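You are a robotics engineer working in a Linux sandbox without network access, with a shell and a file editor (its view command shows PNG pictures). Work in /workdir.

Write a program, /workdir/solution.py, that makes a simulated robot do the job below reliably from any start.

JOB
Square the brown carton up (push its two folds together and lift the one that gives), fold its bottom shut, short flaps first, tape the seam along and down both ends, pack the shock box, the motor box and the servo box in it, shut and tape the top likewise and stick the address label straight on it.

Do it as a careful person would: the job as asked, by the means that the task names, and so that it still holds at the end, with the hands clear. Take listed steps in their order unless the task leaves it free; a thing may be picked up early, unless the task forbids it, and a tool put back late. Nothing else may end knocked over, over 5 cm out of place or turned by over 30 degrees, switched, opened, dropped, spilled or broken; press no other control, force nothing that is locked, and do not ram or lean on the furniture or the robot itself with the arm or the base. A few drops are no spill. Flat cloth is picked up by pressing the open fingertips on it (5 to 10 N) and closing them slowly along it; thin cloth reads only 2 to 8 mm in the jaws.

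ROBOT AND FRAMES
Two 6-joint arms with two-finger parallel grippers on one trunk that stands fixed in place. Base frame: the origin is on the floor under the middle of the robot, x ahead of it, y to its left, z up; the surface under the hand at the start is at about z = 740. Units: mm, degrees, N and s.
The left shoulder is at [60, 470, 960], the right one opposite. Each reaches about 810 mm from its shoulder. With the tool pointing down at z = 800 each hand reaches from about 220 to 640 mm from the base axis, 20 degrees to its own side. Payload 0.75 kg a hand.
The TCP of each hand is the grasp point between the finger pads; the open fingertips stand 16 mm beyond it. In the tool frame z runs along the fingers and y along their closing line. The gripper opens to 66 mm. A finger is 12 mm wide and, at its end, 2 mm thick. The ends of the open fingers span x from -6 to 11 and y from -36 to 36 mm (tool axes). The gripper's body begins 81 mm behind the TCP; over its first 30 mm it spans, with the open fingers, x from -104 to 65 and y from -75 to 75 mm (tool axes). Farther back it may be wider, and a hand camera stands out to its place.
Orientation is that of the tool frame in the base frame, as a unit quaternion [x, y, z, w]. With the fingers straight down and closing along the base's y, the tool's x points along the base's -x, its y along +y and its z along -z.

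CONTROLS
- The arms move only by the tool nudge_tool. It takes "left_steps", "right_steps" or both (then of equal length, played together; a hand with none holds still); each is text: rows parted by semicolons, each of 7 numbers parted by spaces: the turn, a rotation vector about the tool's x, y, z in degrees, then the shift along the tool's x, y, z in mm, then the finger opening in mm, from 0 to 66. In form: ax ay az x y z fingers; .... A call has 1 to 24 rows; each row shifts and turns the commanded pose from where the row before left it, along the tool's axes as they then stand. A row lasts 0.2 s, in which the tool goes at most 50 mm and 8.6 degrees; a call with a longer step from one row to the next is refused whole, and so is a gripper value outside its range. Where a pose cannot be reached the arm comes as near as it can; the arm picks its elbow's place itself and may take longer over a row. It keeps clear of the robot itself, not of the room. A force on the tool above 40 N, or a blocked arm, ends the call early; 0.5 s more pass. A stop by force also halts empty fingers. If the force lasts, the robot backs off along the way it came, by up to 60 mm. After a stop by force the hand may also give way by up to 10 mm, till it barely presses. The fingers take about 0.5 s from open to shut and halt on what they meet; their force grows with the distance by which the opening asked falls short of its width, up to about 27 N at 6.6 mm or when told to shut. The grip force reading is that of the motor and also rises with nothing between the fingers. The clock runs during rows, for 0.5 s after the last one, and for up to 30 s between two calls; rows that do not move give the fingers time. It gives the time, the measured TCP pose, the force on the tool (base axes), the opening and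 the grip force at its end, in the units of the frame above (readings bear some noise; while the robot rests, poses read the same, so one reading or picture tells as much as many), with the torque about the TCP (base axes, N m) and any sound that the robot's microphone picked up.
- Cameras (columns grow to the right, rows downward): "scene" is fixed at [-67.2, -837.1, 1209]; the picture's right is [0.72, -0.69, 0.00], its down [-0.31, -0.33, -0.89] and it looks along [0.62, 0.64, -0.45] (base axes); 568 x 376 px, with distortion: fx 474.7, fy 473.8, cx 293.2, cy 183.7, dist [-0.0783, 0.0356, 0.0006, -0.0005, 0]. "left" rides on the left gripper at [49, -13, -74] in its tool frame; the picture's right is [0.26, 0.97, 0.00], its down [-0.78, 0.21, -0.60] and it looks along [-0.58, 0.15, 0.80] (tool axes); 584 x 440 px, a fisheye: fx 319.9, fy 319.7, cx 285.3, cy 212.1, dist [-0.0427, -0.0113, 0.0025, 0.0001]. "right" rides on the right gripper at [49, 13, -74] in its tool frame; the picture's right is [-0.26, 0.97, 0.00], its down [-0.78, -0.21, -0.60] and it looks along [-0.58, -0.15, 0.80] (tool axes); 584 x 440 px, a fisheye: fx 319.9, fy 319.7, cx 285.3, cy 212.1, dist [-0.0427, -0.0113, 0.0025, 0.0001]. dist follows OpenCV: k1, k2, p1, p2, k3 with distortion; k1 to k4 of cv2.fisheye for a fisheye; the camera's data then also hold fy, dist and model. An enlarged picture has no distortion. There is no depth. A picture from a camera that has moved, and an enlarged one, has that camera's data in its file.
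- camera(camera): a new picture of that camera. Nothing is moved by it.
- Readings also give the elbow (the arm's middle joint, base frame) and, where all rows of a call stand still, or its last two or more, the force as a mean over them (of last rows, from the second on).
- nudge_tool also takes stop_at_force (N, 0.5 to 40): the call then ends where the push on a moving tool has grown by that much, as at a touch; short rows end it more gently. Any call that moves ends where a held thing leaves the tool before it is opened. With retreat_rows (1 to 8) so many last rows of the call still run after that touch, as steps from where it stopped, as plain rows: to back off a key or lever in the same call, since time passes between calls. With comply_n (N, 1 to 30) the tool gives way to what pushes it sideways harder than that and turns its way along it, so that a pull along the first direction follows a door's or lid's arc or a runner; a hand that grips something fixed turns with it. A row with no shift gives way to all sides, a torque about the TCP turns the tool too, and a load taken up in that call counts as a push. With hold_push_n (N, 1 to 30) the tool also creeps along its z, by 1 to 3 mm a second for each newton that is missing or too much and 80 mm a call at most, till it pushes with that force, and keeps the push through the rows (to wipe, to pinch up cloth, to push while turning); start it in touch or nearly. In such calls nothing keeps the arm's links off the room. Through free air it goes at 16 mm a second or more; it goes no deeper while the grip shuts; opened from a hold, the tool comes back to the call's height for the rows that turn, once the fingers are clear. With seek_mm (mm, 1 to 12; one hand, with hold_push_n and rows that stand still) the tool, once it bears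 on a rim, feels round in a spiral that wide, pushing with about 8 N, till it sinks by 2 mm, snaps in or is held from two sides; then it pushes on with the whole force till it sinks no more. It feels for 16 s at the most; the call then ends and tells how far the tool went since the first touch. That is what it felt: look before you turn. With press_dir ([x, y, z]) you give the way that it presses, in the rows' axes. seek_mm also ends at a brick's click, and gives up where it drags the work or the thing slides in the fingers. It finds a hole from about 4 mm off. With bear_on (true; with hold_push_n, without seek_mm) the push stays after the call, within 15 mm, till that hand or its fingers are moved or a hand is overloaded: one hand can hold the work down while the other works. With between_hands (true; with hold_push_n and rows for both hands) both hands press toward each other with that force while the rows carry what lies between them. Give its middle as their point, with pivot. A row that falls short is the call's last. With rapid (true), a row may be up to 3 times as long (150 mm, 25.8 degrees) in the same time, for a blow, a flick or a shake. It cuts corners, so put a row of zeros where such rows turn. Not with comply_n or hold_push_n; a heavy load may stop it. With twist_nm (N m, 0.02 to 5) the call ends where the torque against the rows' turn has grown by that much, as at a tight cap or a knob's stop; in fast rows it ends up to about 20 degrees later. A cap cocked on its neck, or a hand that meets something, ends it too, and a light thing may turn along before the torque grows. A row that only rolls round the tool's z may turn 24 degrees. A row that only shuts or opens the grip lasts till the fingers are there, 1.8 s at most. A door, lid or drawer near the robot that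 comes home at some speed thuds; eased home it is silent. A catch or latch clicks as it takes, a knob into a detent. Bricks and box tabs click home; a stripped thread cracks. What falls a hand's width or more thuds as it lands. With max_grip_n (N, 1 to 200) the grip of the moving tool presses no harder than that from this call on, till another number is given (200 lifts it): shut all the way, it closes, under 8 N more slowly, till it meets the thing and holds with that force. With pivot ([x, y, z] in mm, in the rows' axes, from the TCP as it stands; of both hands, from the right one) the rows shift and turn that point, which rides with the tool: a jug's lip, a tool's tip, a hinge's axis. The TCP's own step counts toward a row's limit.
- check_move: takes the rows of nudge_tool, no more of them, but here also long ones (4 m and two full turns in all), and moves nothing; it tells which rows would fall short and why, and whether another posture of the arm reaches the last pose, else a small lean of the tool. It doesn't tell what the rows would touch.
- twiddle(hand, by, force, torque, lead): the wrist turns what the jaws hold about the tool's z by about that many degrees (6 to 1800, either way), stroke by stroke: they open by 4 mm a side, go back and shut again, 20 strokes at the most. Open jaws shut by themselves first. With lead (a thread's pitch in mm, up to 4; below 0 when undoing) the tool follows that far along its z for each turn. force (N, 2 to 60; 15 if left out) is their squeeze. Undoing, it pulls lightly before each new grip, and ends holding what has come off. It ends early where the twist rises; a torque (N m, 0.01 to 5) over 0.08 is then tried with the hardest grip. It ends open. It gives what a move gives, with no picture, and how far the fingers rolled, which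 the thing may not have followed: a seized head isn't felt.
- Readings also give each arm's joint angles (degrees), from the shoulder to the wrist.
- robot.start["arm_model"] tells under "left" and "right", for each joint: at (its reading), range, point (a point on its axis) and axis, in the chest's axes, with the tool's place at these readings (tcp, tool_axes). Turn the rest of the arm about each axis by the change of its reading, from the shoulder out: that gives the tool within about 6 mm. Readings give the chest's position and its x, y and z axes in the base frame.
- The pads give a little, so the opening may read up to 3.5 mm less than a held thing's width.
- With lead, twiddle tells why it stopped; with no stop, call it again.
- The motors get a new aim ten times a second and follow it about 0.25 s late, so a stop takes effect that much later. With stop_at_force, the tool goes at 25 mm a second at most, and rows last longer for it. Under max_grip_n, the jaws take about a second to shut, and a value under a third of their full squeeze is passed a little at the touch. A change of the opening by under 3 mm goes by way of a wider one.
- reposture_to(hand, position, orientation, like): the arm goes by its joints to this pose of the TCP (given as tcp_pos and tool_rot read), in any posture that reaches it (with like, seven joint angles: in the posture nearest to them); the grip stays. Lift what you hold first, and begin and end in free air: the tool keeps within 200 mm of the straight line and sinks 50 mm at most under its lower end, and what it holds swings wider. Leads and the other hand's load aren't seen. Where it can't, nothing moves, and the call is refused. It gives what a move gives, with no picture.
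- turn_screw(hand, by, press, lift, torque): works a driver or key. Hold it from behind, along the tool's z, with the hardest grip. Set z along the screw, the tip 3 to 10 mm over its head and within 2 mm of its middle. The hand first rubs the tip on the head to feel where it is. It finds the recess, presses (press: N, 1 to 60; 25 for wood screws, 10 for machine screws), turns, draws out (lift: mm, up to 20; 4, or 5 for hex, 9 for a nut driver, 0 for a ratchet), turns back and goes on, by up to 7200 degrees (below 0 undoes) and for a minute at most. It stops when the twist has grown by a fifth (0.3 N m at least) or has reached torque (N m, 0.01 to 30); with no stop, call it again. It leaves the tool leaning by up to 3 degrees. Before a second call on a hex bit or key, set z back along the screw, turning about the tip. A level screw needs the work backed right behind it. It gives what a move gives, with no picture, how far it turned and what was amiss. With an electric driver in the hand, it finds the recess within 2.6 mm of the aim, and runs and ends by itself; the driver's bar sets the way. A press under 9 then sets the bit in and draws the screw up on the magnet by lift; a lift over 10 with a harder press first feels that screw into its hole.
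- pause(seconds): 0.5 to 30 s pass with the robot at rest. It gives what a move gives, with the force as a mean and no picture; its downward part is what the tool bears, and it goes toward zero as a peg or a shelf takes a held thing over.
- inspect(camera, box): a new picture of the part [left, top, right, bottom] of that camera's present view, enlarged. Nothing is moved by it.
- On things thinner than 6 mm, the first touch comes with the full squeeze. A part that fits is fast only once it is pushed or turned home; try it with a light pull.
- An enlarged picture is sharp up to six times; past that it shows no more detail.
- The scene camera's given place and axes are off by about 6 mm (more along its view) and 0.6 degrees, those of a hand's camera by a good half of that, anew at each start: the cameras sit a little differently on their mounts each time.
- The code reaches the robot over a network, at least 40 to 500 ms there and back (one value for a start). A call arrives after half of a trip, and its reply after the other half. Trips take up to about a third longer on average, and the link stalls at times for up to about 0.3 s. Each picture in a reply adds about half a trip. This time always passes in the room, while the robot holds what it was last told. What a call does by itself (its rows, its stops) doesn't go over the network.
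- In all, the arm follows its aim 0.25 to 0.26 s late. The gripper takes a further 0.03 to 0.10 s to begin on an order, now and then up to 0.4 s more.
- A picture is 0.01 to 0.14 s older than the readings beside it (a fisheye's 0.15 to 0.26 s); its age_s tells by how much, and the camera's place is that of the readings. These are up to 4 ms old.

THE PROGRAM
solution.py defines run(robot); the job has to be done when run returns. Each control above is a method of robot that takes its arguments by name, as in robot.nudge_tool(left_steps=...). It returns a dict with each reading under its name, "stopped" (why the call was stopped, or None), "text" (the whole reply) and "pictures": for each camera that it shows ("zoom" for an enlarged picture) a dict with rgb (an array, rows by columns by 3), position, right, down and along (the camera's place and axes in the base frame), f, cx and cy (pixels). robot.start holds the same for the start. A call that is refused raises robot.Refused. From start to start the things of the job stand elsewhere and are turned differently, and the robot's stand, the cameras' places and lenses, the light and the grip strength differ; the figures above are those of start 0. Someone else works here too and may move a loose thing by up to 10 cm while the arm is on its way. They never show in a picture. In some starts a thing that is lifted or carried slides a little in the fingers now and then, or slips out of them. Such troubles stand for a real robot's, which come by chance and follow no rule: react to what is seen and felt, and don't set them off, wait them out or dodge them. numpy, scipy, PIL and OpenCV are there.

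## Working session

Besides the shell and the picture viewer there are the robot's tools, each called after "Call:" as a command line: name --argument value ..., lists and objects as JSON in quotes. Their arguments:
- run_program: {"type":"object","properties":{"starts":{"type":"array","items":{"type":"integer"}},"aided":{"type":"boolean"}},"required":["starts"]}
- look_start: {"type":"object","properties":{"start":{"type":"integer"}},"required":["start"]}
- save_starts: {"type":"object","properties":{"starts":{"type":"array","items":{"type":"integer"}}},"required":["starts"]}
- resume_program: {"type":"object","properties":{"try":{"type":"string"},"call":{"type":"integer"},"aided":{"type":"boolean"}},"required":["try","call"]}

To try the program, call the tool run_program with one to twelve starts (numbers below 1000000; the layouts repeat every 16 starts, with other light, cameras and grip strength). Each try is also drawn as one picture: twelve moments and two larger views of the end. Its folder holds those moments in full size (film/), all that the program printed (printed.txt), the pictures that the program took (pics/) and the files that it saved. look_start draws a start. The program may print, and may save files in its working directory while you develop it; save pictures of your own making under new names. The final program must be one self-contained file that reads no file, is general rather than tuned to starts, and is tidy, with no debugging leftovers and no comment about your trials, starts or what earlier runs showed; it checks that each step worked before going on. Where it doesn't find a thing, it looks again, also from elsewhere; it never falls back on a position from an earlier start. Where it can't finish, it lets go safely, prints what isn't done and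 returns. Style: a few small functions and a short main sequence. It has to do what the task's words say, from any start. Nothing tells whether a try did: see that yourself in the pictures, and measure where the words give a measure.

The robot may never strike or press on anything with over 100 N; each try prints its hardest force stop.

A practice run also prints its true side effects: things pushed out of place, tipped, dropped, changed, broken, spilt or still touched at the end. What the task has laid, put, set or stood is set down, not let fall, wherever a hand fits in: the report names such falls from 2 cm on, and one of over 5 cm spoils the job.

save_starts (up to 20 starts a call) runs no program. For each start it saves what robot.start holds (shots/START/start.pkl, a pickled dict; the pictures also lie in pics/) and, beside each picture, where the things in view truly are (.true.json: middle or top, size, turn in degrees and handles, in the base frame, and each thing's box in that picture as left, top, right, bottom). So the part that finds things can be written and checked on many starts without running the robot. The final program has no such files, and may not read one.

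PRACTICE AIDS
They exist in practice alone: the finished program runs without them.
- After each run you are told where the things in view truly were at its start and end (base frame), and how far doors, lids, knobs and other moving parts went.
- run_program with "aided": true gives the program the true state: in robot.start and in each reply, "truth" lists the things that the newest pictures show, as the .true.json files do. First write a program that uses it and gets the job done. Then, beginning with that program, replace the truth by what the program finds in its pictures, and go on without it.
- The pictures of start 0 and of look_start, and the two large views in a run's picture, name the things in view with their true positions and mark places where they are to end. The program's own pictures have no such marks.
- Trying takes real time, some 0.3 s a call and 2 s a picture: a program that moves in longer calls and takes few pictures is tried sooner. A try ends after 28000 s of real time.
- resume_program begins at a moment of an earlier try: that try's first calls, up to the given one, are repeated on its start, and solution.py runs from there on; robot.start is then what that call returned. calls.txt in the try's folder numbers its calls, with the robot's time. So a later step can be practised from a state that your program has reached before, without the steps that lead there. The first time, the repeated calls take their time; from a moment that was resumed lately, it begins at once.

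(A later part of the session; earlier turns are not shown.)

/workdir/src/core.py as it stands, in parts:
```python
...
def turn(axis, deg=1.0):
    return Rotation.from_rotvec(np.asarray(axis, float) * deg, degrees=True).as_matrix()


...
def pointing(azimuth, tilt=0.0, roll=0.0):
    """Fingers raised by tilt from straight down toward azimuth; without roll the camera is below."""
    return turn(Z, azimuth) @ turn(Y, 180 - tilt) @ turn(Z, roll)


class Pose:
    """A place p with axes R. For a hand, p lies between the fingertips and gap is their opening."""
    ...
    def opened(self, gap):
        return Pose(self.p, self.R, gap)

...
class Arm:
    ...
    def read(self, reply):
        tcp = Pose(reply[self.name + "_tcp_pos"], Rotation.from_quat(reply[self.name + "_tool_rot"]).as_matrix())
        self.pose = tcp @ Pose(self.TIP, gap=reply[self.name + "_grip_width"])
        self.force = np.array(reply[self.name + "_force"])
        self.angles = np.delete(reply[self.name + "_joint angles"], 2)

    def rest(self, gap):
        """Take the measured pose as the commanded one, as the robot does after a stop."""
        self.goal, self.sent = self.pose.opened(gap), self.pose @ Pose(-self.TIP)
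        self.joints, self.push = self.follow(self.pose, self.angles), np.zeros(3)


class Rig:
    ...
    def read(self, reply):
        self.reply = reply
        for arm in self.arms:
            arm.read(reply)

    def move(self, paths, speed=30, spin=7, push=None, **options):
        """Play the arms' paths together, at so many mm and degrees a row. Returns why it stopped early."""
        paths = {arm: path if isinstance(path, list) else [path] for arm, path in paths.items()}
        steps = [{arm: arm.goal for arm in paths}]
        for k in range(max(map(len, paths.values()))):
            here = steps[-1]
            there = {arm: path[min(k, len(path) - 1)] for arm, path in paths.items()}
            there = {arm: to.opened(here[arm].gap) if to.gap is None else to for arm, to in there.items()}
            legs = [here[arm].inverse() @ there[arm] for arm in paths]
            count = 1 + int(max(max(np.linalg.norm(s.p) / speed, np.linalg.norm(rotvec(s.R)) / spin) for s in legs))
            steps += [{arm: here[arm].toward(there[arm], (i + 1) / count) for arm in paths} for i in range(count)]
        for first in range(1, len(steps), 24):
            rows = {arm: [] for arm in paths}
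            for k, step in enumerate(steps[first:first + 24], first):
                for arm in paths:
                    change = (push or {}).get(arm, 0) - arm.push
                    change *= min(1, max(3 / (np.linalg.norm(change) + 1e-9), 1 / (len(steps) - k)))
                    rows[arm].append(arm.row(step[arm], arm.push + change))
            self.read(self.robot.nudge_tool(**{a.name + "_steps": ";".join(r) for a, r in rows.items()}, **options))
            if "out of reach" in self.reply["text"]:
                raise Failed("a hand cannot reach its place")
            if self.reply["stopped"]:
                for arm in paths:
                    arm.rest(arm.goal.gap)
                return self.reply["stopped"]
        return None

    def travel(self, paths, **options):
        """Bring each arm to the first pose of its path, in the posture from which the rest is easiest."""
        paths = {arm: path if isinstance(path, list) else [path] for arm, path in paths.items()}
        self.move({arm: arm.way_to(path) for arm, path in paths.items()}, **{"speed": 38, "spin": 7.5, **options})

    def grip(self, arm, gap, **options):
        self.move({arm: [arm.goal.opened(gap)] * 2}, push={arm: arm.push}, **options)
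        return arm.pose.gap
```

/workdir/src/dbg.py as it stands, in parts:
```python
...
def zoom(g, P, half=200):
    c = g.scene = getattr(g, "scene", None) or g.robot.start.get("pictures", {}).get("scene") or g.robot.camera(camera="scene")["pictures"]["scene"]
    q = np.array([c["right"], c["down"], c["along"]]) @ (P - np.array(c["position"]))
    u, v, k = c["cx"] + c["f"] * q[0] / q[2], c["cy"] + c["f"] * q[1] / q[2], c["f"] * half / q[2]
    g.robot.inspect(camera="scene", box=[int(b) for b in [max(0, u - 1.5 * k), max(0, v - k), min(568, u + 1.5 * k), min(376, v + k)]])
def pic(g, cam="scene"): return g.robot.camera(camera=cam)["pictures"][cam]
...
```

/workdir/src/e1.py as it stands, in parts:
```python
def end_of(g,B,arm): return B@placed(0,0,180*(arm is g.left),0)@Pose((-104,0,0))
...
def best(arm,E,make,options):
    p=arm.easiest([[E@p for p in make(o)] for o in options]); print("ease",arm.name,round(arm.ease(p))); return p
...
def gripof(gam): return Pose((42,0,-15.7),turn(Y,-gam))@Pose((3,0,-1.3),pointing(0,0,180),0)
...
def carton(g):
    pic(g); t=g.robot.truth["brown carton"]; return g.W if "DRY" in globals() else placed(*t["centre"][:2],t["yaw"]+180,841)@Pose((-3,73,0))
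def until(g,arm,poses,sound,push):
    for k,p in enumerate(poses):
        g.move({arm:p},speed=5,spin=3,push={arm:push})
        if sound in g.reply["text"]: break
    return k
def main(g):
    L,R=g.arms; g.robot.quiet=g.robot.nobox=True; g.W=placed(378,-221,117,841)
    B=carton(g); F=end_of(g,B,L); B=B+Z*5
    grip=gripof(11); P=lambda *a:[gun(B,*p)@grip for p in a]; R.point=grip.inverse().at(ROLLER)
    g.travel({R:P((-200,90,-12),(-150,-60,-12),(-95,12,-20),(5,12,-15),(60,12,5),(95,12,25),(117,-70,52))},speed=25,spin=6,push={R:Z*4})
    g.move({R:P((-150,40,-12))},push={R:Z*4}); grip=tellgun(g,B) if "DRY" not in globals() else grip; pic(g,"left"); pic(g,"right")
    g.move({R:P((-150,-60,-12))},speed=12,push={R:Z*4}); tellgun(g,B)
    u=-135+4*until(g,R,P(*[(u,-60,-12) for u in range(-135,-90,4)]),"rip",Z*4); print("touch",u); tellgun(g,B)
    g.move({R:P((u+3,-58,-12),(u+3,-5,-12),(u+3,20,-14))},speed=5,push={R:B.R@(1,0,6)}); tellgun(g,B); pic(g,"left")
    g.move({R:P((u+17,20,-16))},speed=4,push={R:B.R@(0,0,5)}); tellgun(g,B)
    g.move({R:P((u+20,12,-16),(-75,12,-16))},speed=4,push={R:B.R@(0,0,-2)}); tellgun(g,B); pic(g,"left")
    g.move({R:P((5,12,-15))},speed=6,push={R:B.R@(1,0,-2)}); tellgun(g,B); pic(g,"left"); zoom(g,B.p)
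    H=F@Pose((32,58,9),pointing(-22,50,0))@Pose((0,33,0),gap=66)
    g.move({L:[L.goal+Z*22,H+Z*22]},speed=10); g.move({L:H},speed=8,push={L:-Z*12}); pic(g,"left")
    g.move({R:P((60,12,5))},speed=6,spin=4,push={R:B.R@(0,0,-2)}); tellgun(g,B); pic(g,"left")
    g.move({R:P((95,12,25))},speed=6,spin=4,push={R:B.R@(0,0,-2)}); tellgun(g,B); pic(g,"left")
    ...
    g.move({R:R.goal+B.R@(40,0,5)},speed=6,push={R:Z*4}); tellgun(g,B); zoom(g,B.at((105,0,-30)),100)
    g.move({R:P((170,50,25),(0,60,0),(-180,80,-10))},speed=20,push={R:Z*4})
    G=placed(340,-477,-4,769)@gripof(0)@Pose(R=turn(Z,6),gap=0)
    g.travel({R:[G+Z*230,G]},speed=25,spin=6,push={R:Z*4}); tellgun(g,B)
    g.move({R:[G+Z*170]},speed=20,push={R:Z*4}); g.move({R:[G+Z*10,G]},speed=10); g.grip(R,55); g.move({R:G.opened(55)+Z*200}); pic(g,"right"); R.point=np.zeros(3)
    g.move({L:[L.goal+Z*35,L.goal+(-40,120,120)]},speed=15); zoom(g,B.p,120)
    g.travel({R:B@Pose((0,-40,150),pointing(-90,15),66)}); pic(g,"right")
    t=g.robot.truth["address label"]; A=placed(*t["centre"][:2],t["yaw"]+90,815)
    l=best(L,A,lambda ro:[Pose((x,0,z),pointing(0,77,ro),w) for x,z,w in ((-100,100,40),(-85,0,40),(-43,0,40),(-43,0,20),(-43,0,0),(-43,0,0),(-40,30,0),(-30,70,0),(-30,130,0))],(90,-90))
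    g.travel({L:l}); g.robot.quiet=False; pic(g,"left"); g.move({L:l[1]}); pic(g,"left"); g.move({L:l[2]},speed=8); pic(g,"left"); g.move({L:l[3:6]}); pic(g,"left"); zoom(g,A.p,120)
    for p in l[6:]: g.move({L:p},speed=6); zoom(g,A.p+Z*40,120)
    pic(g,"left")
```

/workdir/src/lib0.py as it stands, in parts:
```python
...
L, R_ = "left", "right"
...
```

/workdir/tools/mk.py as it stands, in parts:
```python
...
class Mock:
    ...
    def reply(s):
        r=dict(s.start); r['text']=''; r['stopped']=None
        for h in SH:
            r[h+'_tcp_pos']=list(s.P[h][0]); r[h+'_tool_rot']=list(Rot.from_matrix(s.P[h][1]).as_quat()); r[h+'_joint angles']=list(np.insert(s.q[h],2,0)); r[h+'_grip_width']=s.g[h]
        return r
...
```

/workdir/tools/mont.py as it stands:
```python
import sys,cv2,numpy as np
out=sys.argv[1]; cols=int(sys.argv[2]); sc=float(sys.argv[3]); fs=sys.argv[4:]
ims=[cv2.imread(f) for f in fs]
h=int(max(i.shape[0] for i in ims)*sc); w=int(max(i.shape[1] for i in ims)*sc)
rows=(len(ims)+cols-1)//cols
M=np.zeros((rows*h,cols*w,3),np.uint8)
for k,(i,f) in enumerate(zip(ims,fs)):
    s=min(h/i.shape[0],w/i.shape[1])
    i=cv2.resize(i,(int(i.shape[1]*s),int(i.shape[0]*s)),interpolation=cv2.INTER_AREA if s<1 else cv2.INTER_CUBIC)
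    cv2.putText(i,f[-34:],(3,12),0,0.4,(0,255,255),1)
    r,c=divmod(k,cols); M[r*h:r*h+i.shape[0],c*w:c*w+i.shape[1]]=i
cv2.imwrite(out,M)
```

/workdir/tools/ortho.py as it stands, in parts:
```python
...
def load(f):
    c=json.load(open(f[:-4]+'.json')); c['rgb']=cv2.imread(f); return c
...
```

View /workdir/tmp/top.jpg

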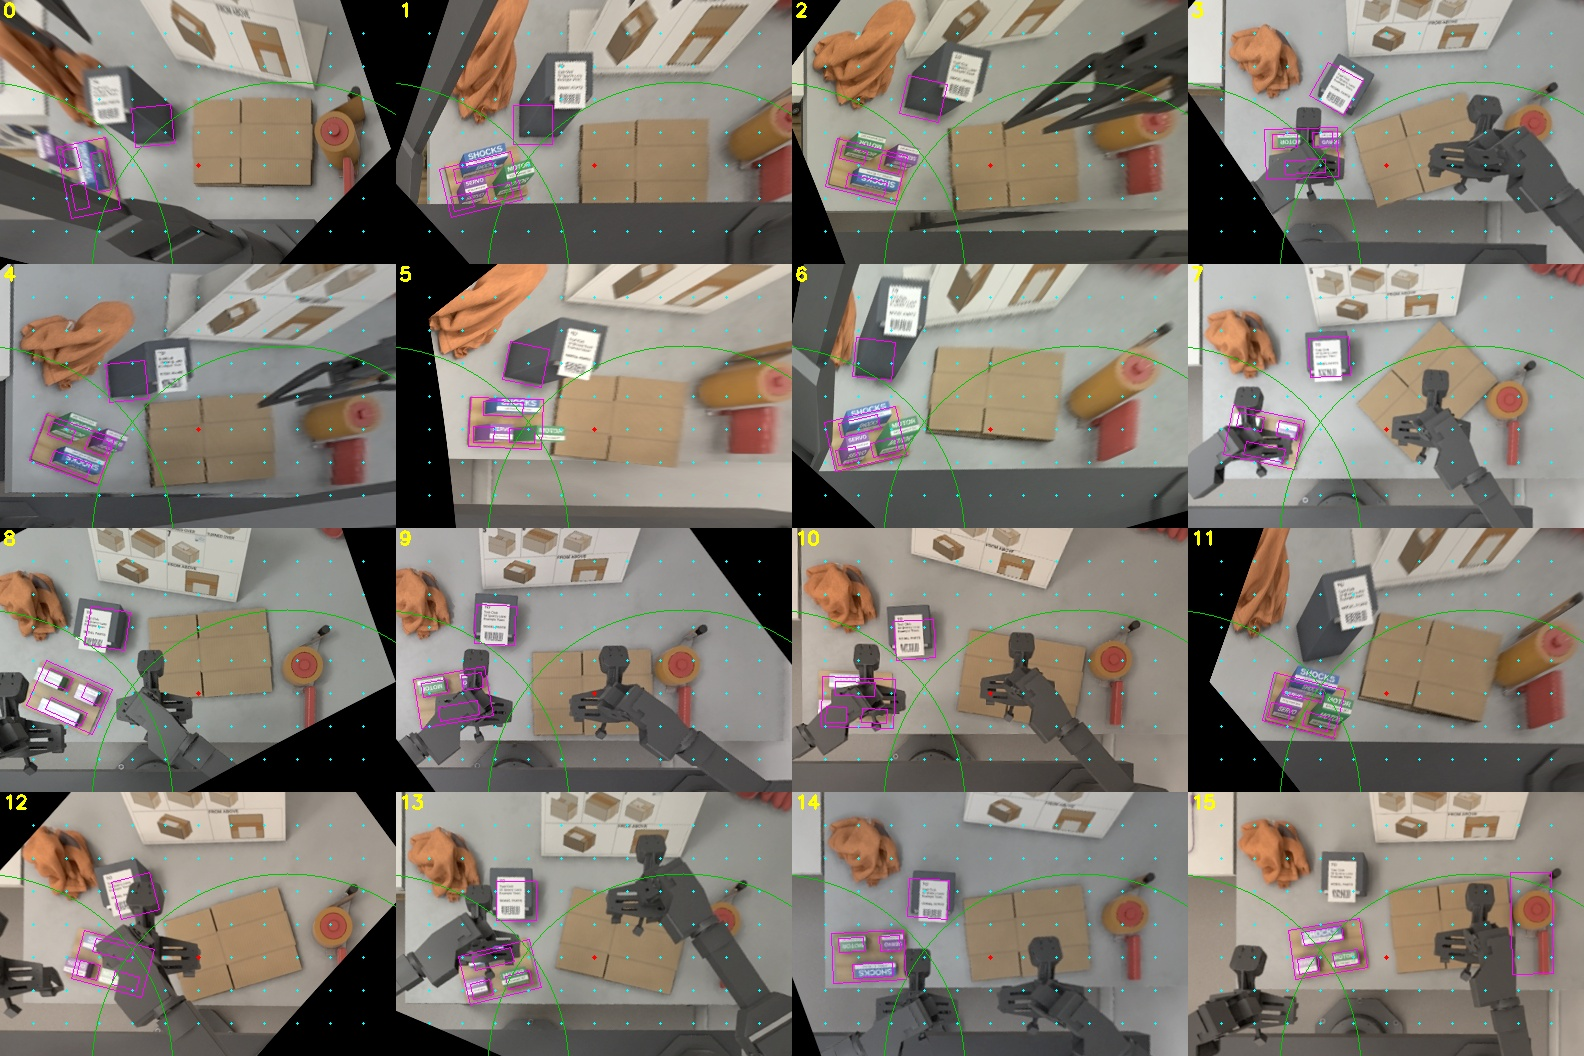

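```bash
cd /workdir; for d in runs/*; do echo "$d $(stat -c %y $d/printed.txt | cut -c12-19) $(tail -1 $d/calls.txt | cut -c1-60)"; done; grep -v "^ *$" runs/049_start6/printed.txt | cut -c1-200 | tail -60; grep -n "" runs/049_start6/calls.txt | sed -n 400,420p | cut -c1-120
```

```text
runs/003_start0 12:49:12 10 2.6 s inspect
runs/003_start8 12:49:20 5 0.7 s inspect
runs/004_start0 12:52:23 35 150.8 s pause
runs/005_start0 12:54:58 27 33.5 s inspect
runs/006_start6 12:56:49 24 35.2 s inspect
runs/007_start6 12:58:29 27 43.4 s inspect
runs/008_start6 12:59:56 18 26.3 s inspect
runs/009_start6 13:01:36 18 22.0 s inspect
runs/010_start6 13:03:26 21 28.3 s inspect
runs/011_start6 13:05:05 23 35.5 s inspect
runs/012_start10 13:07:24 22 30.3 s inspect
runs/014_start10 13:16:27 21 28.1 s inspect
runs/015_start10 13:19:24 23 29.5 s camera
runs/016_start6 13:23:39 25 27.9 s inspect
runs/017_start6 13:25:45 25 32.9 s inspect
runs/018_start6 13:28:11 21 31.6 s inspect
runs/019_start10 13:30:37 15 19.9 s inspect
runs/020_start6 13:33:23 23 29.2 s inspect
runs/021_start6 13:39:17 26 45.5 s camera
runs/022_start14 13:42:41 46 91.5 s nudge_tool
runs/022_start15 13:42:32 46 79.8 s nudge_tool
runs/023_start6 13:45:34 3 3.5 s reposture_to
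runs/024_start6 13:47:27 19 29.8 s nudge_tool
runs/025_start6 13:50:47 38 60.2 s camera
runs/026_start6 13:57:38 40 68.2 s camera
runs/027_start6 14:00:52 43 72.6 s camera
runs/028_start6 14:04:02 73 148.2 s camera
runs/029_start6 14:12:39 66 128.1 s camera
runs/030_start6 14:20:39 87 138.3 s inspect
runs/031_start6 14:26:52 92 144.3 s inspect
runs/032_start6 14:40:47 112 442.6 s camera
runs/033_start6 14:55:29 97 184.1 s inspect
runs/034_start6 15:00:34 100 191.8 s inspect
runs/035_start6 15:08:20 120 237.2 s camera
runs/036_start6 15:13:02 137 253.7 s inspect
runs/037_start6 15:15:48 140 256.0 s inspect
runs/038_start6 15:19:51 170 301.5 s inspect
runs/039_start6 15:24:41 194 350.7 s inspect
runs/040_start6 15:33:02 233 416.0 s camera
runs/041_start6 15:38:15 232 413.3 s camera
runs/042_start6 15:42:37 259 470.8 s inspect
runs/043_start6 15:50:31 334 629.3 s camera
runs/044_start6 16:04:06 289 555.6 s nudge_tool
runs/045_start6 16:13:15 359 712.5 s nudge_tool
runs/046_start6 16:23:07 365 718.0 s nudge_tool
runs/047_start6 16:33:54 425 825.8 s nudge_tool
runs/048_start6 16:38:50 405 796.4 s nudge_tool
runs/049_start6 16:53:10 487 939.8 s camera
403   T: label[585 154 815]y-96.0t0 carton[ 445 -184  792]y-63.0t90 btf=90 bw=93 fbf=90 ftf=90 ltf=90 lw=87 rtf=92 rw=87 feeder[611 151 777]y-96.0t0 gun[ 469 -443 1039]y-171.0t54 board[370 177 743]y-7
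407   T: gun[ 488 -423 1012]y127.0t88
   gun gam 9 twist -1 roller in B [-145.7    2.6   42.2]
411   T: leaflet[ 819 -148  873]y-83.0t0 gun[ 488 -420  914]y120.0t89
   gun gam 9 twist -1 roller in B [-143.6   -3.6  -56.4]
touch -135
413   T: gun[ 481 -407  911]y120.0t89
   gun gam 9 twist -1 roller in B [-128.3   -1.8  -58.9]
415   T: gun[ 480 -404  990]y119.0t89
   gun gam 8 twist -1 roller in B [-117.4   -1.6   25.2]
418   T: gun[ 479 -400  988]y118.0t90
   gun gam 9 twist -1 roller in B [-112.9   -4.6   23.6]
419 main r [475 -371 1030] e[6.6 -17.1 -0.9] r[-5 -2 -2] F[8 -7 1] g22.1 heard: rip
420   T: gun[ 465 -388  980]y124.0t89
   gun gam 8 twist 2 roller in B [-117.3    1.9    1.9]
421   T: bw=92
422 main r [438 -295 1020] e[7.4 -15.4 -12.9] r[-9 -3 -1] F[8 -6 -7] g28.7 heard: rip
423   T: carton[ 440 -179  792]y-65.0t90 lw=88 rw=88 gun[ 435 -330  975]y-81.0t84
   gun gam 7 twist 21 roller in B [-111.4   12.7  -19.2]
426   T: bbf=90 lbf=90
427 main l [425 -128 873] e[-7.7 -1.7 1. ] r[0 0 0] F[-7 6 2] g65.9 heard: rip
429   T: carton[464 -97 792]y-97.0t90 btf=56 ftf=54 in[388 -88 748] ltf=89 lw=87 rbf=90 rw=87 gun[ 412 -289  961]y130.0t87
431   T: bw=93 gun[ 374 -219  988]y-92.0t81
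   gun gam 3 twist 6 roller in B [15.3 26.8 -6.3]
434   T: rtf=94 gun[ 346 -149  996]y-76.0t84
   gun gam 5 twist 8 roller in B [34.9 18.5  8. ]
438   T: btf=57 gun[266 -26 934]y-82.0t81
   gun gam -6 twist -2 roller in B [143.9  52.8 -31.8]
touch 132
442   T: gun[267 -29 931]y-81.0t81
   gun gam -6 twist -3 roller in B [140.2  51.8 -34.7]
444   T: carton[464 -98 792]y-97.0t90 gun[268 -33 888]y-83.0t80
   gun gam -7 twist -3 roller in B [137.3  55.7 -77.8]
cut 5
452   T: gun[ 303 -131  924]y-140.0t58
   gun gam -23 twist -2 roller in B [146.5 104.7 -47.4]
454   T: gun[290 -96 924]y-139.0t63
   gun gam -17 twist -2 roller in B [186.   86.8 -53.6]
461   T: gun[ 435 -466  950]y-10.0t56
   gun gam 57 twist -1 roller in B [-331.6   31.2  -12.9]
466   T: rtf=93
468   T: carton[462 -97 792]y-99.0t90 btf=53 ftf=46 gun[ 451 -462  769]y-11.0t0
ease left 24
474 main l [500 163 815] e[-0.5 0.5 0.5] r[0 0 0] F[-1 2 2] g39.9
476 main l [542 161 815] e[-0.5 2.3 0.2] r[0 0 0] F[-3 2 2] g39.9
478 main l [543 159 821] e[0.7 0.4 6.4] r[1 -1 0] F[-11  6 12] g0.2
479   T: label[585 153 819]y-96.0t0
481 main l [544 160 842] e[-1.7 1.9 -2.8] r[0 0 0] F[2 -4 -6] g0.5
482   T: label[585 155 830]y-96.0t16
483 main l [553 159 883] e[-2.  1.8 -2.4] r[0 0 0] F[0 -2 -5] g0.5
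484   T: label[590 153 860]y-96.0t30
485 main l [554 159 942] e[-1.  1.9 -3.2] r[0 1 0] F[0 0 -3] g0.5
486   T: label[590 152 919]y-96.0t30
487   T: label[591 152 919]y-96.0t30
400:400 789.9 s nudge_tool
401:401 792.7 s nudge_tool
402:402 794.0 s pause
403:403 794.3 s camera
404:404 800.2 s nudge_tool
405:405 801.5 s nudge_tool
406:406 802.9 s nudge_tool
407:407 803.2 s camera
408:408 803.6 s camera
409:409 804.1 s camera
410:410 806.9 s nudge_tool
411:411 807.2 s camera
412:412 808.9 s nudge_tool
413:413 809.2 s camera
414:414 813.6 s nudge_tool
415:415 814.0 s camera
416:416 814.5 s camera
417:417 816.1 s nudge_tool
418:418 816.4 s camera
419:419 820.1 s nudge_tool
420:420 820.4 s camera
```

```bash
cd /workdir; cat src/lib0.py | head -170; diff src/e1.py src/e1_048.py
```

```text
import json, time, pickle
import cv2
import numpy as np
from scipy.spatial.transform import Rotation as Rot
np.set_printoptions(precision=1, suppress=True, linewidth=200)
X, Y, Z = np.eye(3)
L, R_ = "left", "right"
def unit(v): return np.asarray(v, float) / np.linalg.norm(v)
def turn(axis, deg): return Rot.from_rotvec(unit(axis) * deg, degrees=True).as_matrix()
def rotvec(R): return Rot.from_matrix(R).as_rotvec(degrees=True)
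def aim(z, x=None, y=None):
    z = unit(z)
    if y is None: y = unit(np.cross(z, x))
    else: y = unit(y - z * (y @ z))
    return np.column_stack([np.cross(y, z), y, z])
DOWN = aim(-Z, x=-X)

SH = {L: np.array([60., 470, 960]), R_: np.array([60., -470, 960])}
SG = {L: -1, R_: 1}
R0 = np.column_stack([-Z, Y, X])
def fk(h, q):
    s = SG[h]; A = turn(Z, s * q[0]); B = A @ turn(Y, q[1]); C = B @ turn(Y, q[2] - 90)
    R = C @ turn(X, s * q[3]) @ turn(Y, q[4]) @ turn(X, s * q[5]) @ R0
    e = SH[h] + B @ [59.55, 0, 300]; w = e + C @ [300, 0, 0]
    return w + 200 * R[:, 2], R, e, w
def ik(h, p, R, flip=1):
    s = SG[h]; w = p - 200 * R[:, 2] - SH[h]; d = np.linalg.norm(w)
    if d > 605: return None
    q1 = np.degrees(np.arctan2(w[1], w[0]))
    el = np.degrees(np.arccos((d * d - 305.85 ** 2 - 300 ** 2) / (2 * 305.85 * 300)))
    q2 = 90 - np.degrees(np.arcsin(w[2] / d) + np.arccos((d * d + 305.85 ** 2 - 300 ** 2) / (2 * d * 305.85))) - 11.23
    q3 = el + 11.23
    a, b, c = Rot.from_matrix((turn(Z, q1) @ turn(Y, q2 + q3 - 90)).T @ R @ R0.T).as_euler("XYX", degrees=True)
    if flip < 0: a, b, c = (a + 360) % 360 - 180, -b, (c + 360) % 360 - 180
    return np.array([s * q1, q2, q3, s * a, b, s * c])
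def reach(h, p, R): return np.linalg.norm(p - 200 * R[:, 2] - SH[h])
def lean(h, p, R, most=580):
    ax = np.cross(R[:, 2], p - SH[h])
    for d in range(0, 90):
        if reach(h, p, turn(ax, d) @ R) < most: break
    return turn(ax, d) @ R

def grid(lo, hi, step=14):
    ax = [np.linspace(a, b, max(2, int(np.ceil((b - a) / step)) + 1)) for a, b in zip(lo, hi)]
    return np.stack(np.meshgrid(*ax), -1).reshape(-1, 3)
BODY = {"rail": grid([-32, -75, -96], [20, 75, -72]), "cam": grid([20, -24, -90], [65, 24, -66]),
        "housing": grid([-104, -22, -132], [-62, 22, -92]), "neck": grid([-62, -15, -130], [-30, 15, -110]),
        "motor": grid([-32, -24, -150], [20, 24, -96]), "wrist": grid([-28, -28, -225], [28, 28, -150])}
def hand_points(h, p, R, g):
    parts = dict(BODY)
    f = []
    for d in np.linspace(0, 88, 10):
        k = min(d, 65) / 65
        for x in (-3 - 27 * k, 3, 9 + 23 * k):
            for y in (g / 2 + 5 * k, g / 2 + 2 + 24 * k): f += [[x, y, 16 - d], [x, -y, 16 - d]]
    parts["finger"] = np.array(f)
    parts = {k: v @ R.T + p for k, v in parts.items()}
    q = ik(h, p, R)
    if q is not None:
        _, _, e, w = fk(h, q)
        parts["forearm"] = grid([-25, -25, 0], [25, 25, 300], 25) @ aim(w - e, x=-Z + 1e-3 * X).T + e
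    return parts
def box_dist(P, c, R, size):
    d = abs((P - c) @ R) - np.array(size) / 2
    return (np.linalg.norm(np.maximum(d, 0), axis=1) + np.minimum(d.max(1), 0)).min()

class Rig:
    def __init__(s, robot):
        s.robot = robot; s.r = robot.start; s.log = []; s.truth = {}
        if "left_tcp_pos" not in s.r: s.r = robot.pause(seconds=0.5)
        s.cmd = {h: s.pose(h) for h in (L, R_)}
        s.grip = {h: (0 if s.r[h + "_grasp_force"] > 8 else min(66, max(0, s.r[h + "_grip_width"]))) for h in (L, R_)}
        s.note(robot.start)
    def note(s, r):
        if r.get("pictures"):
            for t in r.get("truth", []): s.truth[t["name"].replace("brown carton ", "")] = t
    def pose(s, h): return np.array(s.r[h + "_tcp_pos"], float), Rot.from_quat(s.r[h + "_tool_rot"]).as_matrix()
    def force(s, h): return np.array(s.r[h + "_force"])
    def move(s, left=None, right=None, v=40, w=8, quiet=False, **opts):
        paths = {h: (p if isinstance(p, list) else [p]) for h, p in ((L, left), (R_, right)) if p is not None}
        n = max(len(p) for p in paths.values())
        cur = {h: (*s.cmd[h], s.grip[h]) for h in paths}
        seq = []
        for k in range(n):
            tgt = {}
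            for h, p in paths.items():
                q = tuple(p[min(k, len(p) - 1)]) + (None, None)
                tgt[h] = tuple(cur[h][i] if q[i] is None else q[i] for i in range(3))
            m = max(1, *[int(np.ceil(max(np.linalg.norm(tgt[h][0] - cur[h][0]) / v, np.linalg.norm(rotvec(cur[h][1].T @ tgt[h][1])) / w) - 1e-6)) for h in paths])
            for i in range(1, m + 1):
                seq.append({h: (cur[h][0] + (tgt[h][0] - cur[h][0]) * i / m, cur[h][1] @ Rot.from_rotvec(rotvec(cur[h][1].T @ tgt[h][1]) * i / m, degrees=True).as_matrix(), tgt[h][2]) for h in paths})
            cur = tgt
        for k in range(0, len(seq), 24):
            args = {}
            for h in paths:
                p, R = s.cmd[h]; rows = []
                for st in seq[k:k + 24]:
                    p2, R2, g = st[h]
                    rows.append(" ".join(f"{x:.3f}" for x in [*rotvec(R.T @ R2), *(R.T @ (p2 - p)), g])); p, R = p2, R2
                args[h + "_steps"] = ";".join(rows); s.cmd[h] = (p, R); s.grip[h] = g
            s.r = s.robot.nudge_tool(**args, **opts)
            s.log.append((dict(s.cmd), {k: v for k, v in s.r.items() if k not in ("pictures", "truth")}, opts, list(paths)))
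            if not quiet or s.r["stopped"] or "out of reach" in s.r["text"]: s.show(paths)
            if "out of reach" in s.r["text"]: raise RuntimeError("reach")
            if s.r["stopped"] or "hold_push_n" in opts:
                for h in paths: s.cmd[h] = s.pose(h)
                break
        return s.r["stopped"]
    def go(s, h, p, R, flip=1):
        q = ik(h, p, R, flip)
        s.r = s.robot.reposture_to(hand=h, position=[float(v) for v in p], orientation=[float(v) for v in Rot.from_matrix(R).as_quat()], like=[float(v) for v in np.insert(q, 2, 0)])
        s.cmd[h] = (p, R); s.show([h])
    def show(s, hs=(L, R_)):
        extra = [l for l in s.r["text"].split("\n") if not l.startswith(("left_", "right_", "chest", "clock", "left joints", "right joints", "stops so"))]
        for h in hs:
            p, R = s.pose(h)
            print(f"{s.r['clock']:.0f}s {h[0]} p{p} e{p - s.cmd[h][0]} r{rotvec(R @ s.cmd[h][1].T)} F{s.force(h)} g{s.r[h + '_grip_width']}/{s.r[h + '_grasp_force']} q{np.round(np.delete(s.r[h + '_joint angles'], 2)).astype(int)}", *extra); extra = []
    def pic(s, cam="scene", tell=True):
        r = s.robot.camera(camera=cam); s.note(r)
        s.log.append(("pic", cam, r.get("truth"), {k: v for k, v in s.r.items() if k not in ("pictures", "truth")}))
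        if tell: s.tell(r)
        return r["pictures"][cam]
    def zoom(s, P, half=200, cam="scene"):
        c = s.scene = getattr(s, "scene", None) or s.robot.start.get("pictures", {}).get("scene") or s.robot.camera(camera="scene")["pictures"]["scene"]
        q = np.array([c["right"], c["down"], c["along"]]) @ (P - np.array(c["position"]))
        u, v, k = c["cx"] + c["f"] * q[0] / q[2], c["cy"] + c["f"] * q[1] / q[2], c["f"] * half / q[2]
        box = [max(0, u - 1.5 * k), max(0, v - k), min(568, u + 1.5 * k), min(376, v + k)]
        r = s.robot.inspect(camera=cam, box=[int(b) for b in box]); s.note(r); s.tell(r)
    def tell(s, r):
        out = []
        for t in sorted(r.get("truth", []), key=lambda t: t["name"]):
            n = t["name"].replace("brown carton ", "")
            if "now" in t: out.append("".join(w[0] for w in n.split()) + f"={round(t['now'])}")
            elif n in ("brown carton", "red tape gun") or "tape" in n: out.append(f"{n.split()[-1]}{np.array(t.get('centre'), int)} y{t.get('yaw')} t{t.get('tilt')}")
            elif n == "inside": out.append(f"in{np.array(t.get('top'), int)}")
        print("   T:", *[o for o in out if o not in getattr(s, "told", {}).values()])
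        s.told = {**getattr(s, "told", {}), **{o[:3]: o for o in out}}
    def save(s): pickle.dump(s.log, open("log.pkl", "wb"))

def run(robot):
    g = Rig(robot)
    try: main(g)
    except RuntimeError as e: print(e)
    finally: g.save(); print(" " * 2100)

KJ = np.array([1.1, 6.0, 4.0, 1.2, 1.1, 0.2])
def jac(h, q):
    p, R, _, _ = fk(h, q); J = []
    for d in np.eye(6) * 0.01:
        p2, R2, _, _ = fk(h, q + d); J.append(np.r_[(p2 - p) / 1000 / np.radians(.01), rotvec(R2 @ R.T) / .01])
    return np.array(J).T
def pushing(h, p, R, F):
    q = ik(h, p, R)
    return fk(h, q + jac(h, q)[:3].T @ F / KJ)[:2]
def at(R, tip, gap=0, sgn=0):
    return tip - R @ [3, sgn * (gap / 2 + 2), 16]
def carton(g):
    t = g.truth["brown carton"]; c = np.array([*t["centre"][:2], 740.]); u = -turn(Z, t["yaw"]) @ X
    return c, u, np.cross(u, Z)

def radial(h, p): return unit((p - SH[h]) * [1, 1, 0])
def tilted(d, deg): return aim(-Z * np.cos(np.radians(deg)) + unit(d) * np.sin(np.radians(deg)), y=np.cross(Z, d))
def hz(g,h,P,half):
    p,R=g.pose(h); s=1 if h==R_ else -1
    C=R@np.array([[-.26*s,.97,0],[-.78,-.21*s,-.6],[-.58,-.15*s,.8]]).T
    q=C.T@(P-p-R@[49,13*s,-74]); r=np.hypot(*q[:2]); t=np.arctan2(r,q[2]); u,v=np.array([285,212])+320*t*(1-.0427*t*t)*q[:2]/r; k=320*half/np.linalg.norm(q)
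    r=g.robot.inspect(camera=h,box=[int(max(0,u-k)),int(max(0,v-k)),int(min(584,u+k)),int(min(440,v+k))]); g.note(r); return r
```

```bash
cd /workdir; ls runs/003_start8/pics runs/003_start0/pics; python3 tools/mont.py tmp/m.jpg 3 0.8 $(ls runs/003_start8/pics/*zoom*.png)
```

```text
runs/003_start0/pics:
000_left.json
000_left.png
000_right.json
000_right.png
000_scene.json
000_scene.png
001_zoom.json
001_zoom.png
002_zoom.json
002_zoom.png
003_zoom.json
003_zoom.png
004_zoom.json
004_zoom.png
005_zoom.json
005_zoom.png
006_zoom.json
006_zoom.png
007_zoom.json
007_zoom.png
008_zoom.json
008_zoom.png
009_zoom.json
009_zoom.png
010_zoom.json
010_zoom.png

runs/003_start8/pics:
000_left.json
000_left.png
000_right.json
000_right.png
000_scene.json
000_scene.png
001_zoom.json
001_zoom.png
002_zoom.json
002_zoom.png
003_zoom.json
003_zoom.png
004_zoom.json
004_zoom.png
005_zoom.json
005_zoom.png
```

View /workdir/tmp/m.jpg

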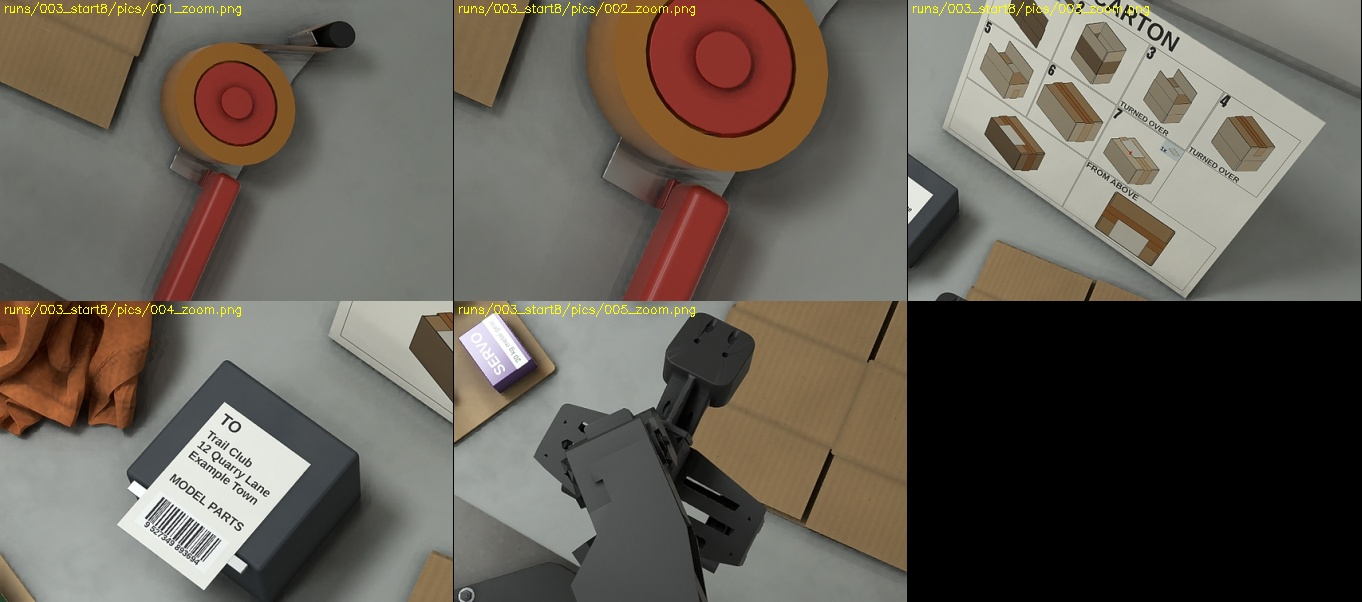

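```bash
cd /workdir; python3 -c "
import cv2,numpy as np
im=cv2.imread('runs/003_start8/pics/003_zoom.png'); print(im.shape)
s=im.shape[1]/454
src=np.float32([[(985-908),5],[1325-908,122],[1185-908,298],[943-908,128]])*s
src=np.float32([[(1020-908),-60],[1325-908,122],[1185-908,298],[943-908,128]])*s
H=cv2.getPerspectiveTransform(src,np.float32([[0,0],[1300,0],[1300,900],[0,900]]))
cv2.imwrite('tmp/m.jpg',cv2.warpPerspective(im,H,(1300,900),flags=cv2.INTER_CUBIC))"; python3 -c "
import json
for t in json.load(open('shots/8/pics/000_scene.true.json'))['things']: print({k:v for k,v in t.items() if k!='box'})"
```

```text
(377, 568, 3)
{'name': 'shock box', 'centre': [344.0, 198.0, 758.0], 'size': [120.0, 42.0, 24.0], 'yaw': 66.0, 'tilt': 0, 'foot_top_z': [746.0, 770.0]}
{'name': 'brown carton inside', 'top': [468.0, -175.0, 818.0], 'size': [198.0, 138.0], 'yaw': -85.0}
{'name': 'motor box', 'centre': [441.0, 221.0, 767.0], 'size': [76.0, 42.0, 42.0], 'yaw': 66.0, 'tilt': 0, 'foot_top_z': [746.0, 788.0]}
{'name': 'servo box', 'centre': [394.0, 115.0, 762.0], 'size': [62.0, 46.0, 32.0], 'yaw': 66.0, 'tilt': 0, 'foot_top_z': [746.0, 778.0]}
{'name': 'address label', 'centre': [569.0, 78.0, 815.0], 'size': [76.0, 114.0, 0.0], 'yaw': -99.0, 'tilt': 0, 'foot_top_z': [814.0, 816.0]}
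{'name': 'brown carton left bottom flap', 'centre': [426.0, -149.0, 748.0], 'handles': [[398.0, -175.0, 749.0]], 'moves': 'turns', 'axis': [0.08, -1.0, 0.03], 'pivot': [464.0, -146.0, 748.0], 'now': 0.0, 'shut_open': [90.0, 0.0]}
{'name': 'brown carton front bottom flap', 'centre': [424.0, -179.0, 742.0], 'handles': [[392.0, -148.0, 742.0]], 'moves': 'turns', 'axis': [-0.08, 1.0, 0.0], 'pivot': [462.0, -176.0, 742.0], 'now': 0.0, 'shut_open': [90.0, 0.0]}
{'name': 'brown carton left wall', 'centre': [510.0, -142.0, 748.0], 'moves': 'turns', 'axis': [-1.0, -0.08, 0.0], 'pivot': [517.0, -216.0, 749.0], 'now': 2.0, 'shut_open': [90.0, 0.0]}
{'name': 'brown carton back bottom flap', 'centre': [437.0, -329.0, 751.0], 'handles': [[410.0, -365.0, 751.0]], 'moves': 'turns', 'axis': [0.08, -1.0, 0.0], 'pivot': [475.0, -325.0, 751.0], 'now': 0.0, 'shut_open': [90.0, 0.0]}
{'name': 'spares board', 'centre': [386.0, 190.0, 743.0], 'size': [220.0, 150.0, 6.0], 'yaw': 66.0, 'tilt': 0, 'foot_top_z': [740.0, 746.0]}
{'name': 'brown carton left top flap', 'centre': [595.0, -135.0, 748.0], 'handles': [[625.0, -132.0, 748.0]], 'moves': 'turns', 'axis': [-0.08, 1.0, -0.03], 'pivot': [557.0, -138.0, 748.0], 'now': 0.0, 'shut_open': [90.0, 0.0]}
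{'name': 'brown carton back wall', 'centre': [525.0, -321.0, 751.0], 'moves': 'turns', 'axis': [-1.0, -0.08, 0.0], 'pivot': [534.0, -426.0, 749.0], 'now': 178.0, 'shut_open': [90.0, 0.0]}
{'name': 'brown carton front top flap', 'centre': [601.0, -164.0, 742.0], 'handles': [[631.0, -162.0, 742.0]], 'moves': 'turns', 'axis': [0.08, -1.0, 0.0], 'pivot': [563.0, -168.0, 742.0], 'now': 0.0, 'shut_open': [90.0, 0.0]}
{'name': 'label feeder', 'centre': [595.0, 74.0, 777.0], 'size': [120.0, 118.0, 75.0], 'yaw': -99.0, 'tilt': 0, 'foot_top_z': [740.0, 815.0]}
{'name': 'brown carton back top flap', 'centre': [614.0, -314.0, 751.0], 'handles': [[643.0, -311.0, 751.0]], 'moves': 'turns', 'axis': [-0.08, 1.0, 0.0], 'pivot': [576.0, -317.0, 751.0], 'now': 0.0, 'shut_open': [90.0, 0.0]}
```

View /workdir/tmp/m.jpg

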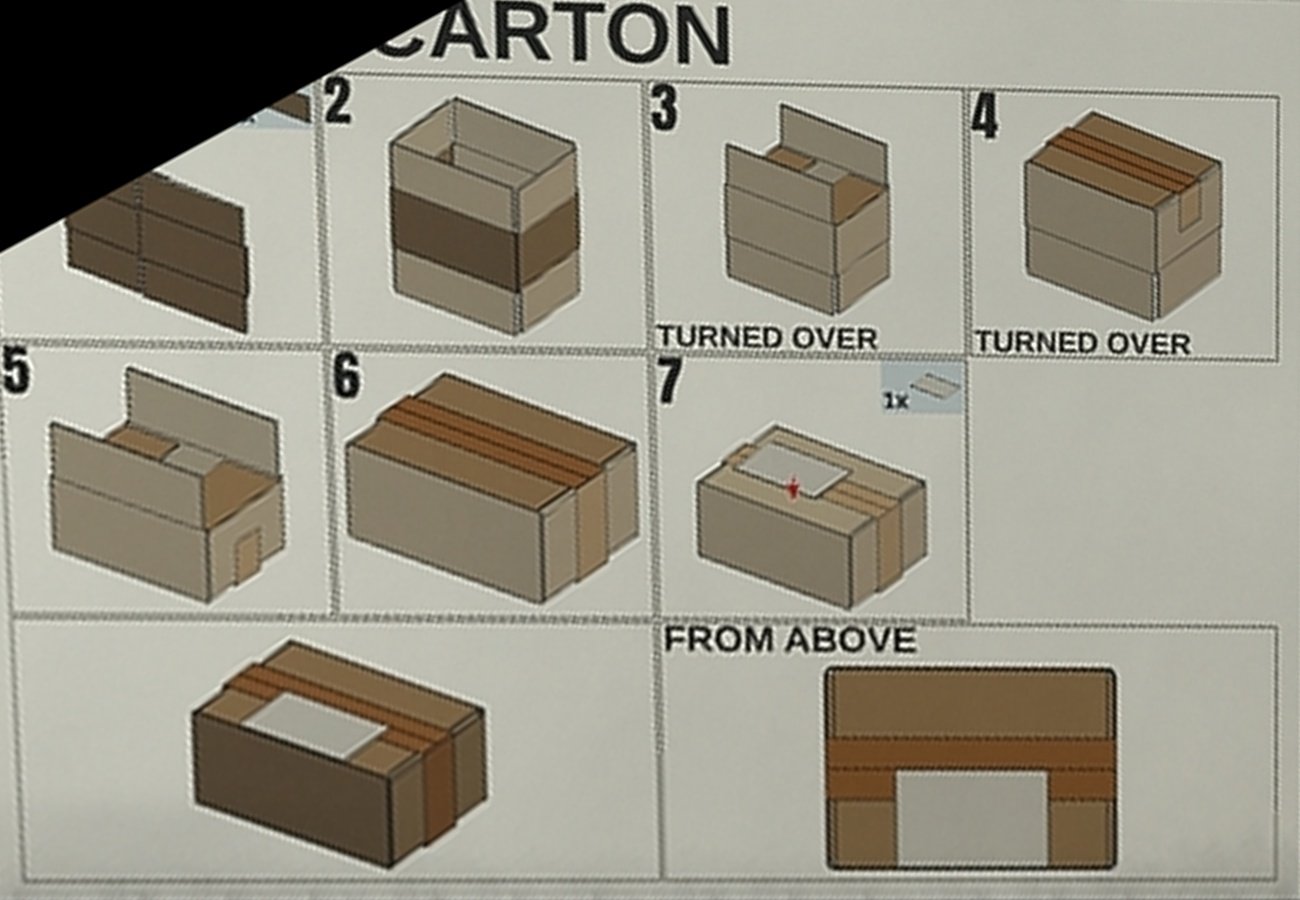

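```bash
cd /workdir; python3 tools/mont.py tmp/m.jpg 3 0.8 $(ls runs/049_start6/pics/*.png | tail -9)
```

```text
(no output)
```

View /workdir/tmp/m.jpg

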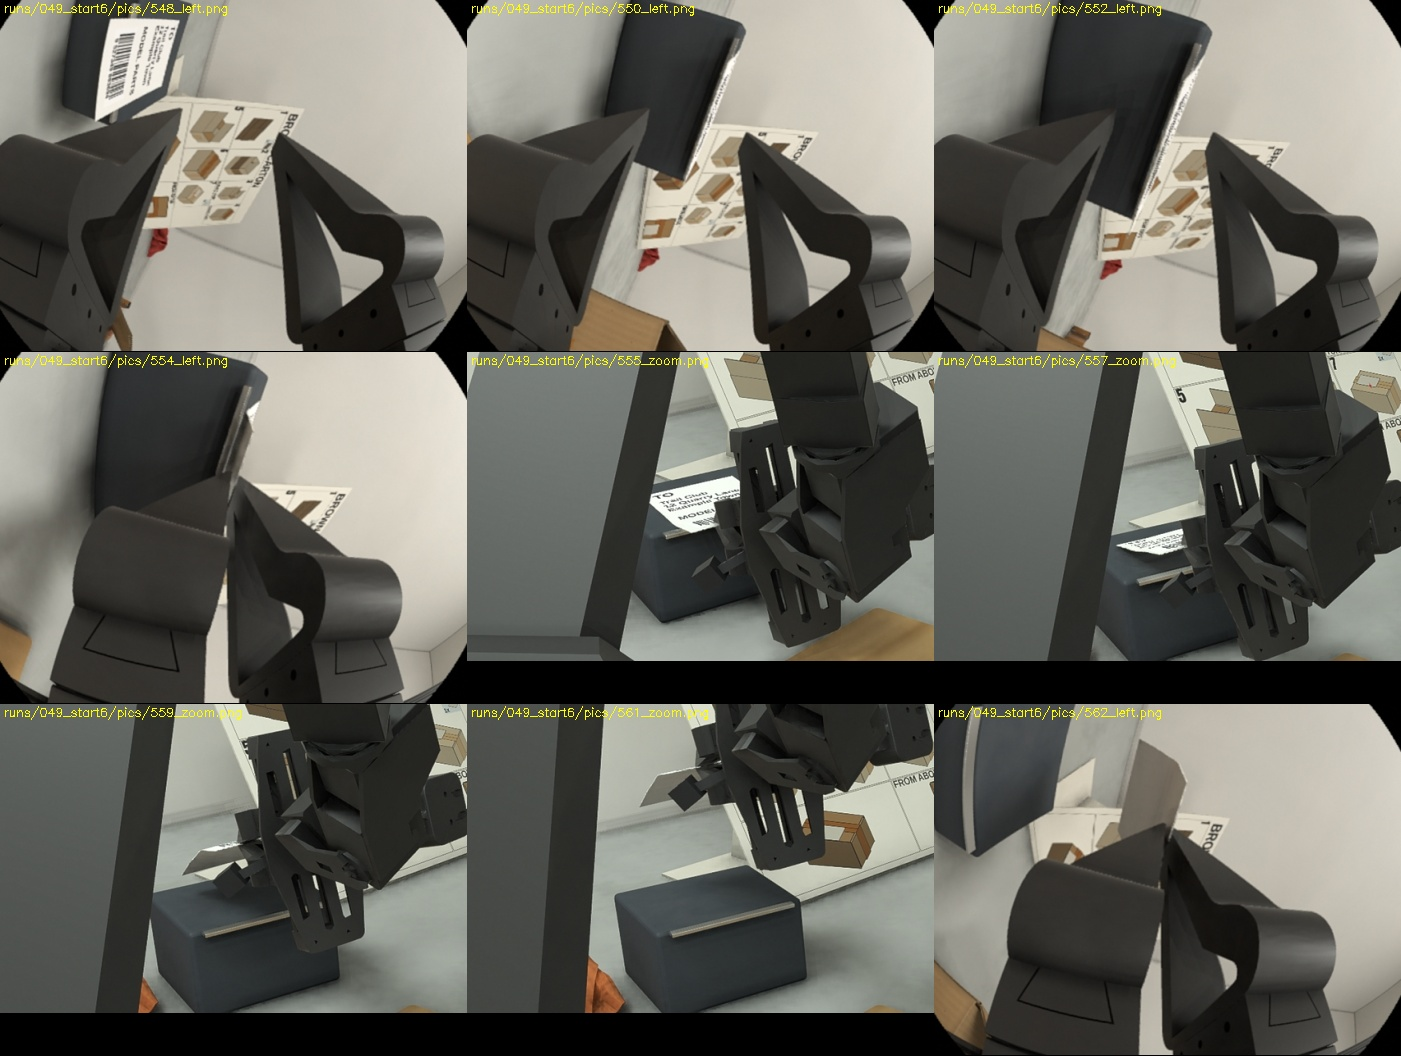

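```bash
cd /workdir; python3 - <<'E'
s=open('src/core.py').read()
old=s[s.index('            if self.reply["stopped"]:'):s.index('    def travel')]
new='''            if self.reply["stopped"]:
                return self.recover(paths)
        return None

    def recover(self, moved):
        """After a stop both arms go slack: an arm that was only holding something down takes its push up again."""
        why = self.reply["stopped"]
        holding = [(arm, arm.goal, arm.push) for arm in self.arms if arm not in moved and arm.push.any()]
        for arm in self.arms:
            arm.rest(arm.goal.gap)
        for arm, goal, push in holding:
            self.move({arm: [goal] * 3}, push={arm: push})
        return why

    def heard(self, sound):
        return any(sound in line.split("heard:")[1] for line in self.reply["text"].splitlines() if "heard:" in line)

'''
open('src/core.py','w').write(s.replace(old,new))
s=open('src/e1.py').read()
s=s.replace('if sound in g.reply["text"]: break','if g.heard(sound): break')
a=s.index('    g.travel({R:P((-200,90,-12)'); b=s.index('    u=-135+4*until')
s=s[:a]+s[b:]
s=s.replace('grip=gripof(11)','grip=gripof(9)')
a=s.index('    l=best(L,A,')
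s=s[:a]+'''    B=carton(g); D=end_of(g,B,L)@Pose((104,18,7))
    def way(o):
        ro,k=o; h=Pose(R=pointing(k,77,ro))
        return [A@Pose((x,0,z))@h.opened(w) for x,z,w in ((-100,100,40),(-85,0,40),(-47,0,40),(-47,0,20),(-47,0,0),(-47,0,0),(-44,30,0),(-35,70,0),(-35,150,0))]+[D@Pose((x,0,z),turn(Y,t))@h.opened(0) for x,z,t in ((-28,120,0),(-28,70,0),(-28,55,0),(-36,40,3),(-43,20,7),(-46,5,10))]
    l=best(L,Pose(),way,[(ro,k) for k in (0,-20,20) for ro in (90,-90)])
    g.travel({L:l,R:B@Pose((-150,0,150),pointing(0,30),0)}); g.robot.quiet=False; g.move({L:l[1]}); g.move({L:l[2]},speed=8); g.move({L:l[3:6]}); pic(g,"left")
    g.move({L:l[6:9]},speed=8); g.travel({L:l[9:]},speed=20); zoom(g,D.p,120); pic(g,"right")
    for p in l[10:]: g.move({L:p},speed=6); zoom(g,D.p,120)
    pic(g,"right"); pic(g,"left")
    dab=lambda x,y,z: D@Pose((x,y,z),pointing(180,35),30)
    g.travel({R:[dab(40,0,60),dab(-40,0,0)]}); g.move({R:dab(45,0,15)}); g.move({R:dab(45,0,0)},speed=5,push={R:-Z*6}); pic(g,"right")
    g.move({R:[dab(45,0,15),dab(10,0,15)]},speed=10); g.move({R:dab(10,0,0)},speed=5,push={R:-Z*6}); zoom(g,D.p,120)
    g.grip(L,8); g.move({L:L.goal+D.R@(-40,0,3)},speed=5); zoom(g,D.p,120); pic(g,"left"); g.move({L:L.goal+D.R@(-60,0,80)})
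    for x in (-20,-48):
        g.move({R:[R.goal+Z*15,dab(x,0,15)]},speed=10); g.move({R:dab(x,0,0)},speed=5,push={R:-Z*6})
    g.move({R:dab(0,0,120)}); pic(g,"right"); zoom(g,D.p,120)
'''
open('src/e1.py','w').write(s)
E
python3 tools/mk.py e1.py runs/049_start6:410
```

```text
call 496 left/finger/address label=2 left/finger/label feeder=9 l[ 37  42 114  14 -55 -95]
ease left 17
```

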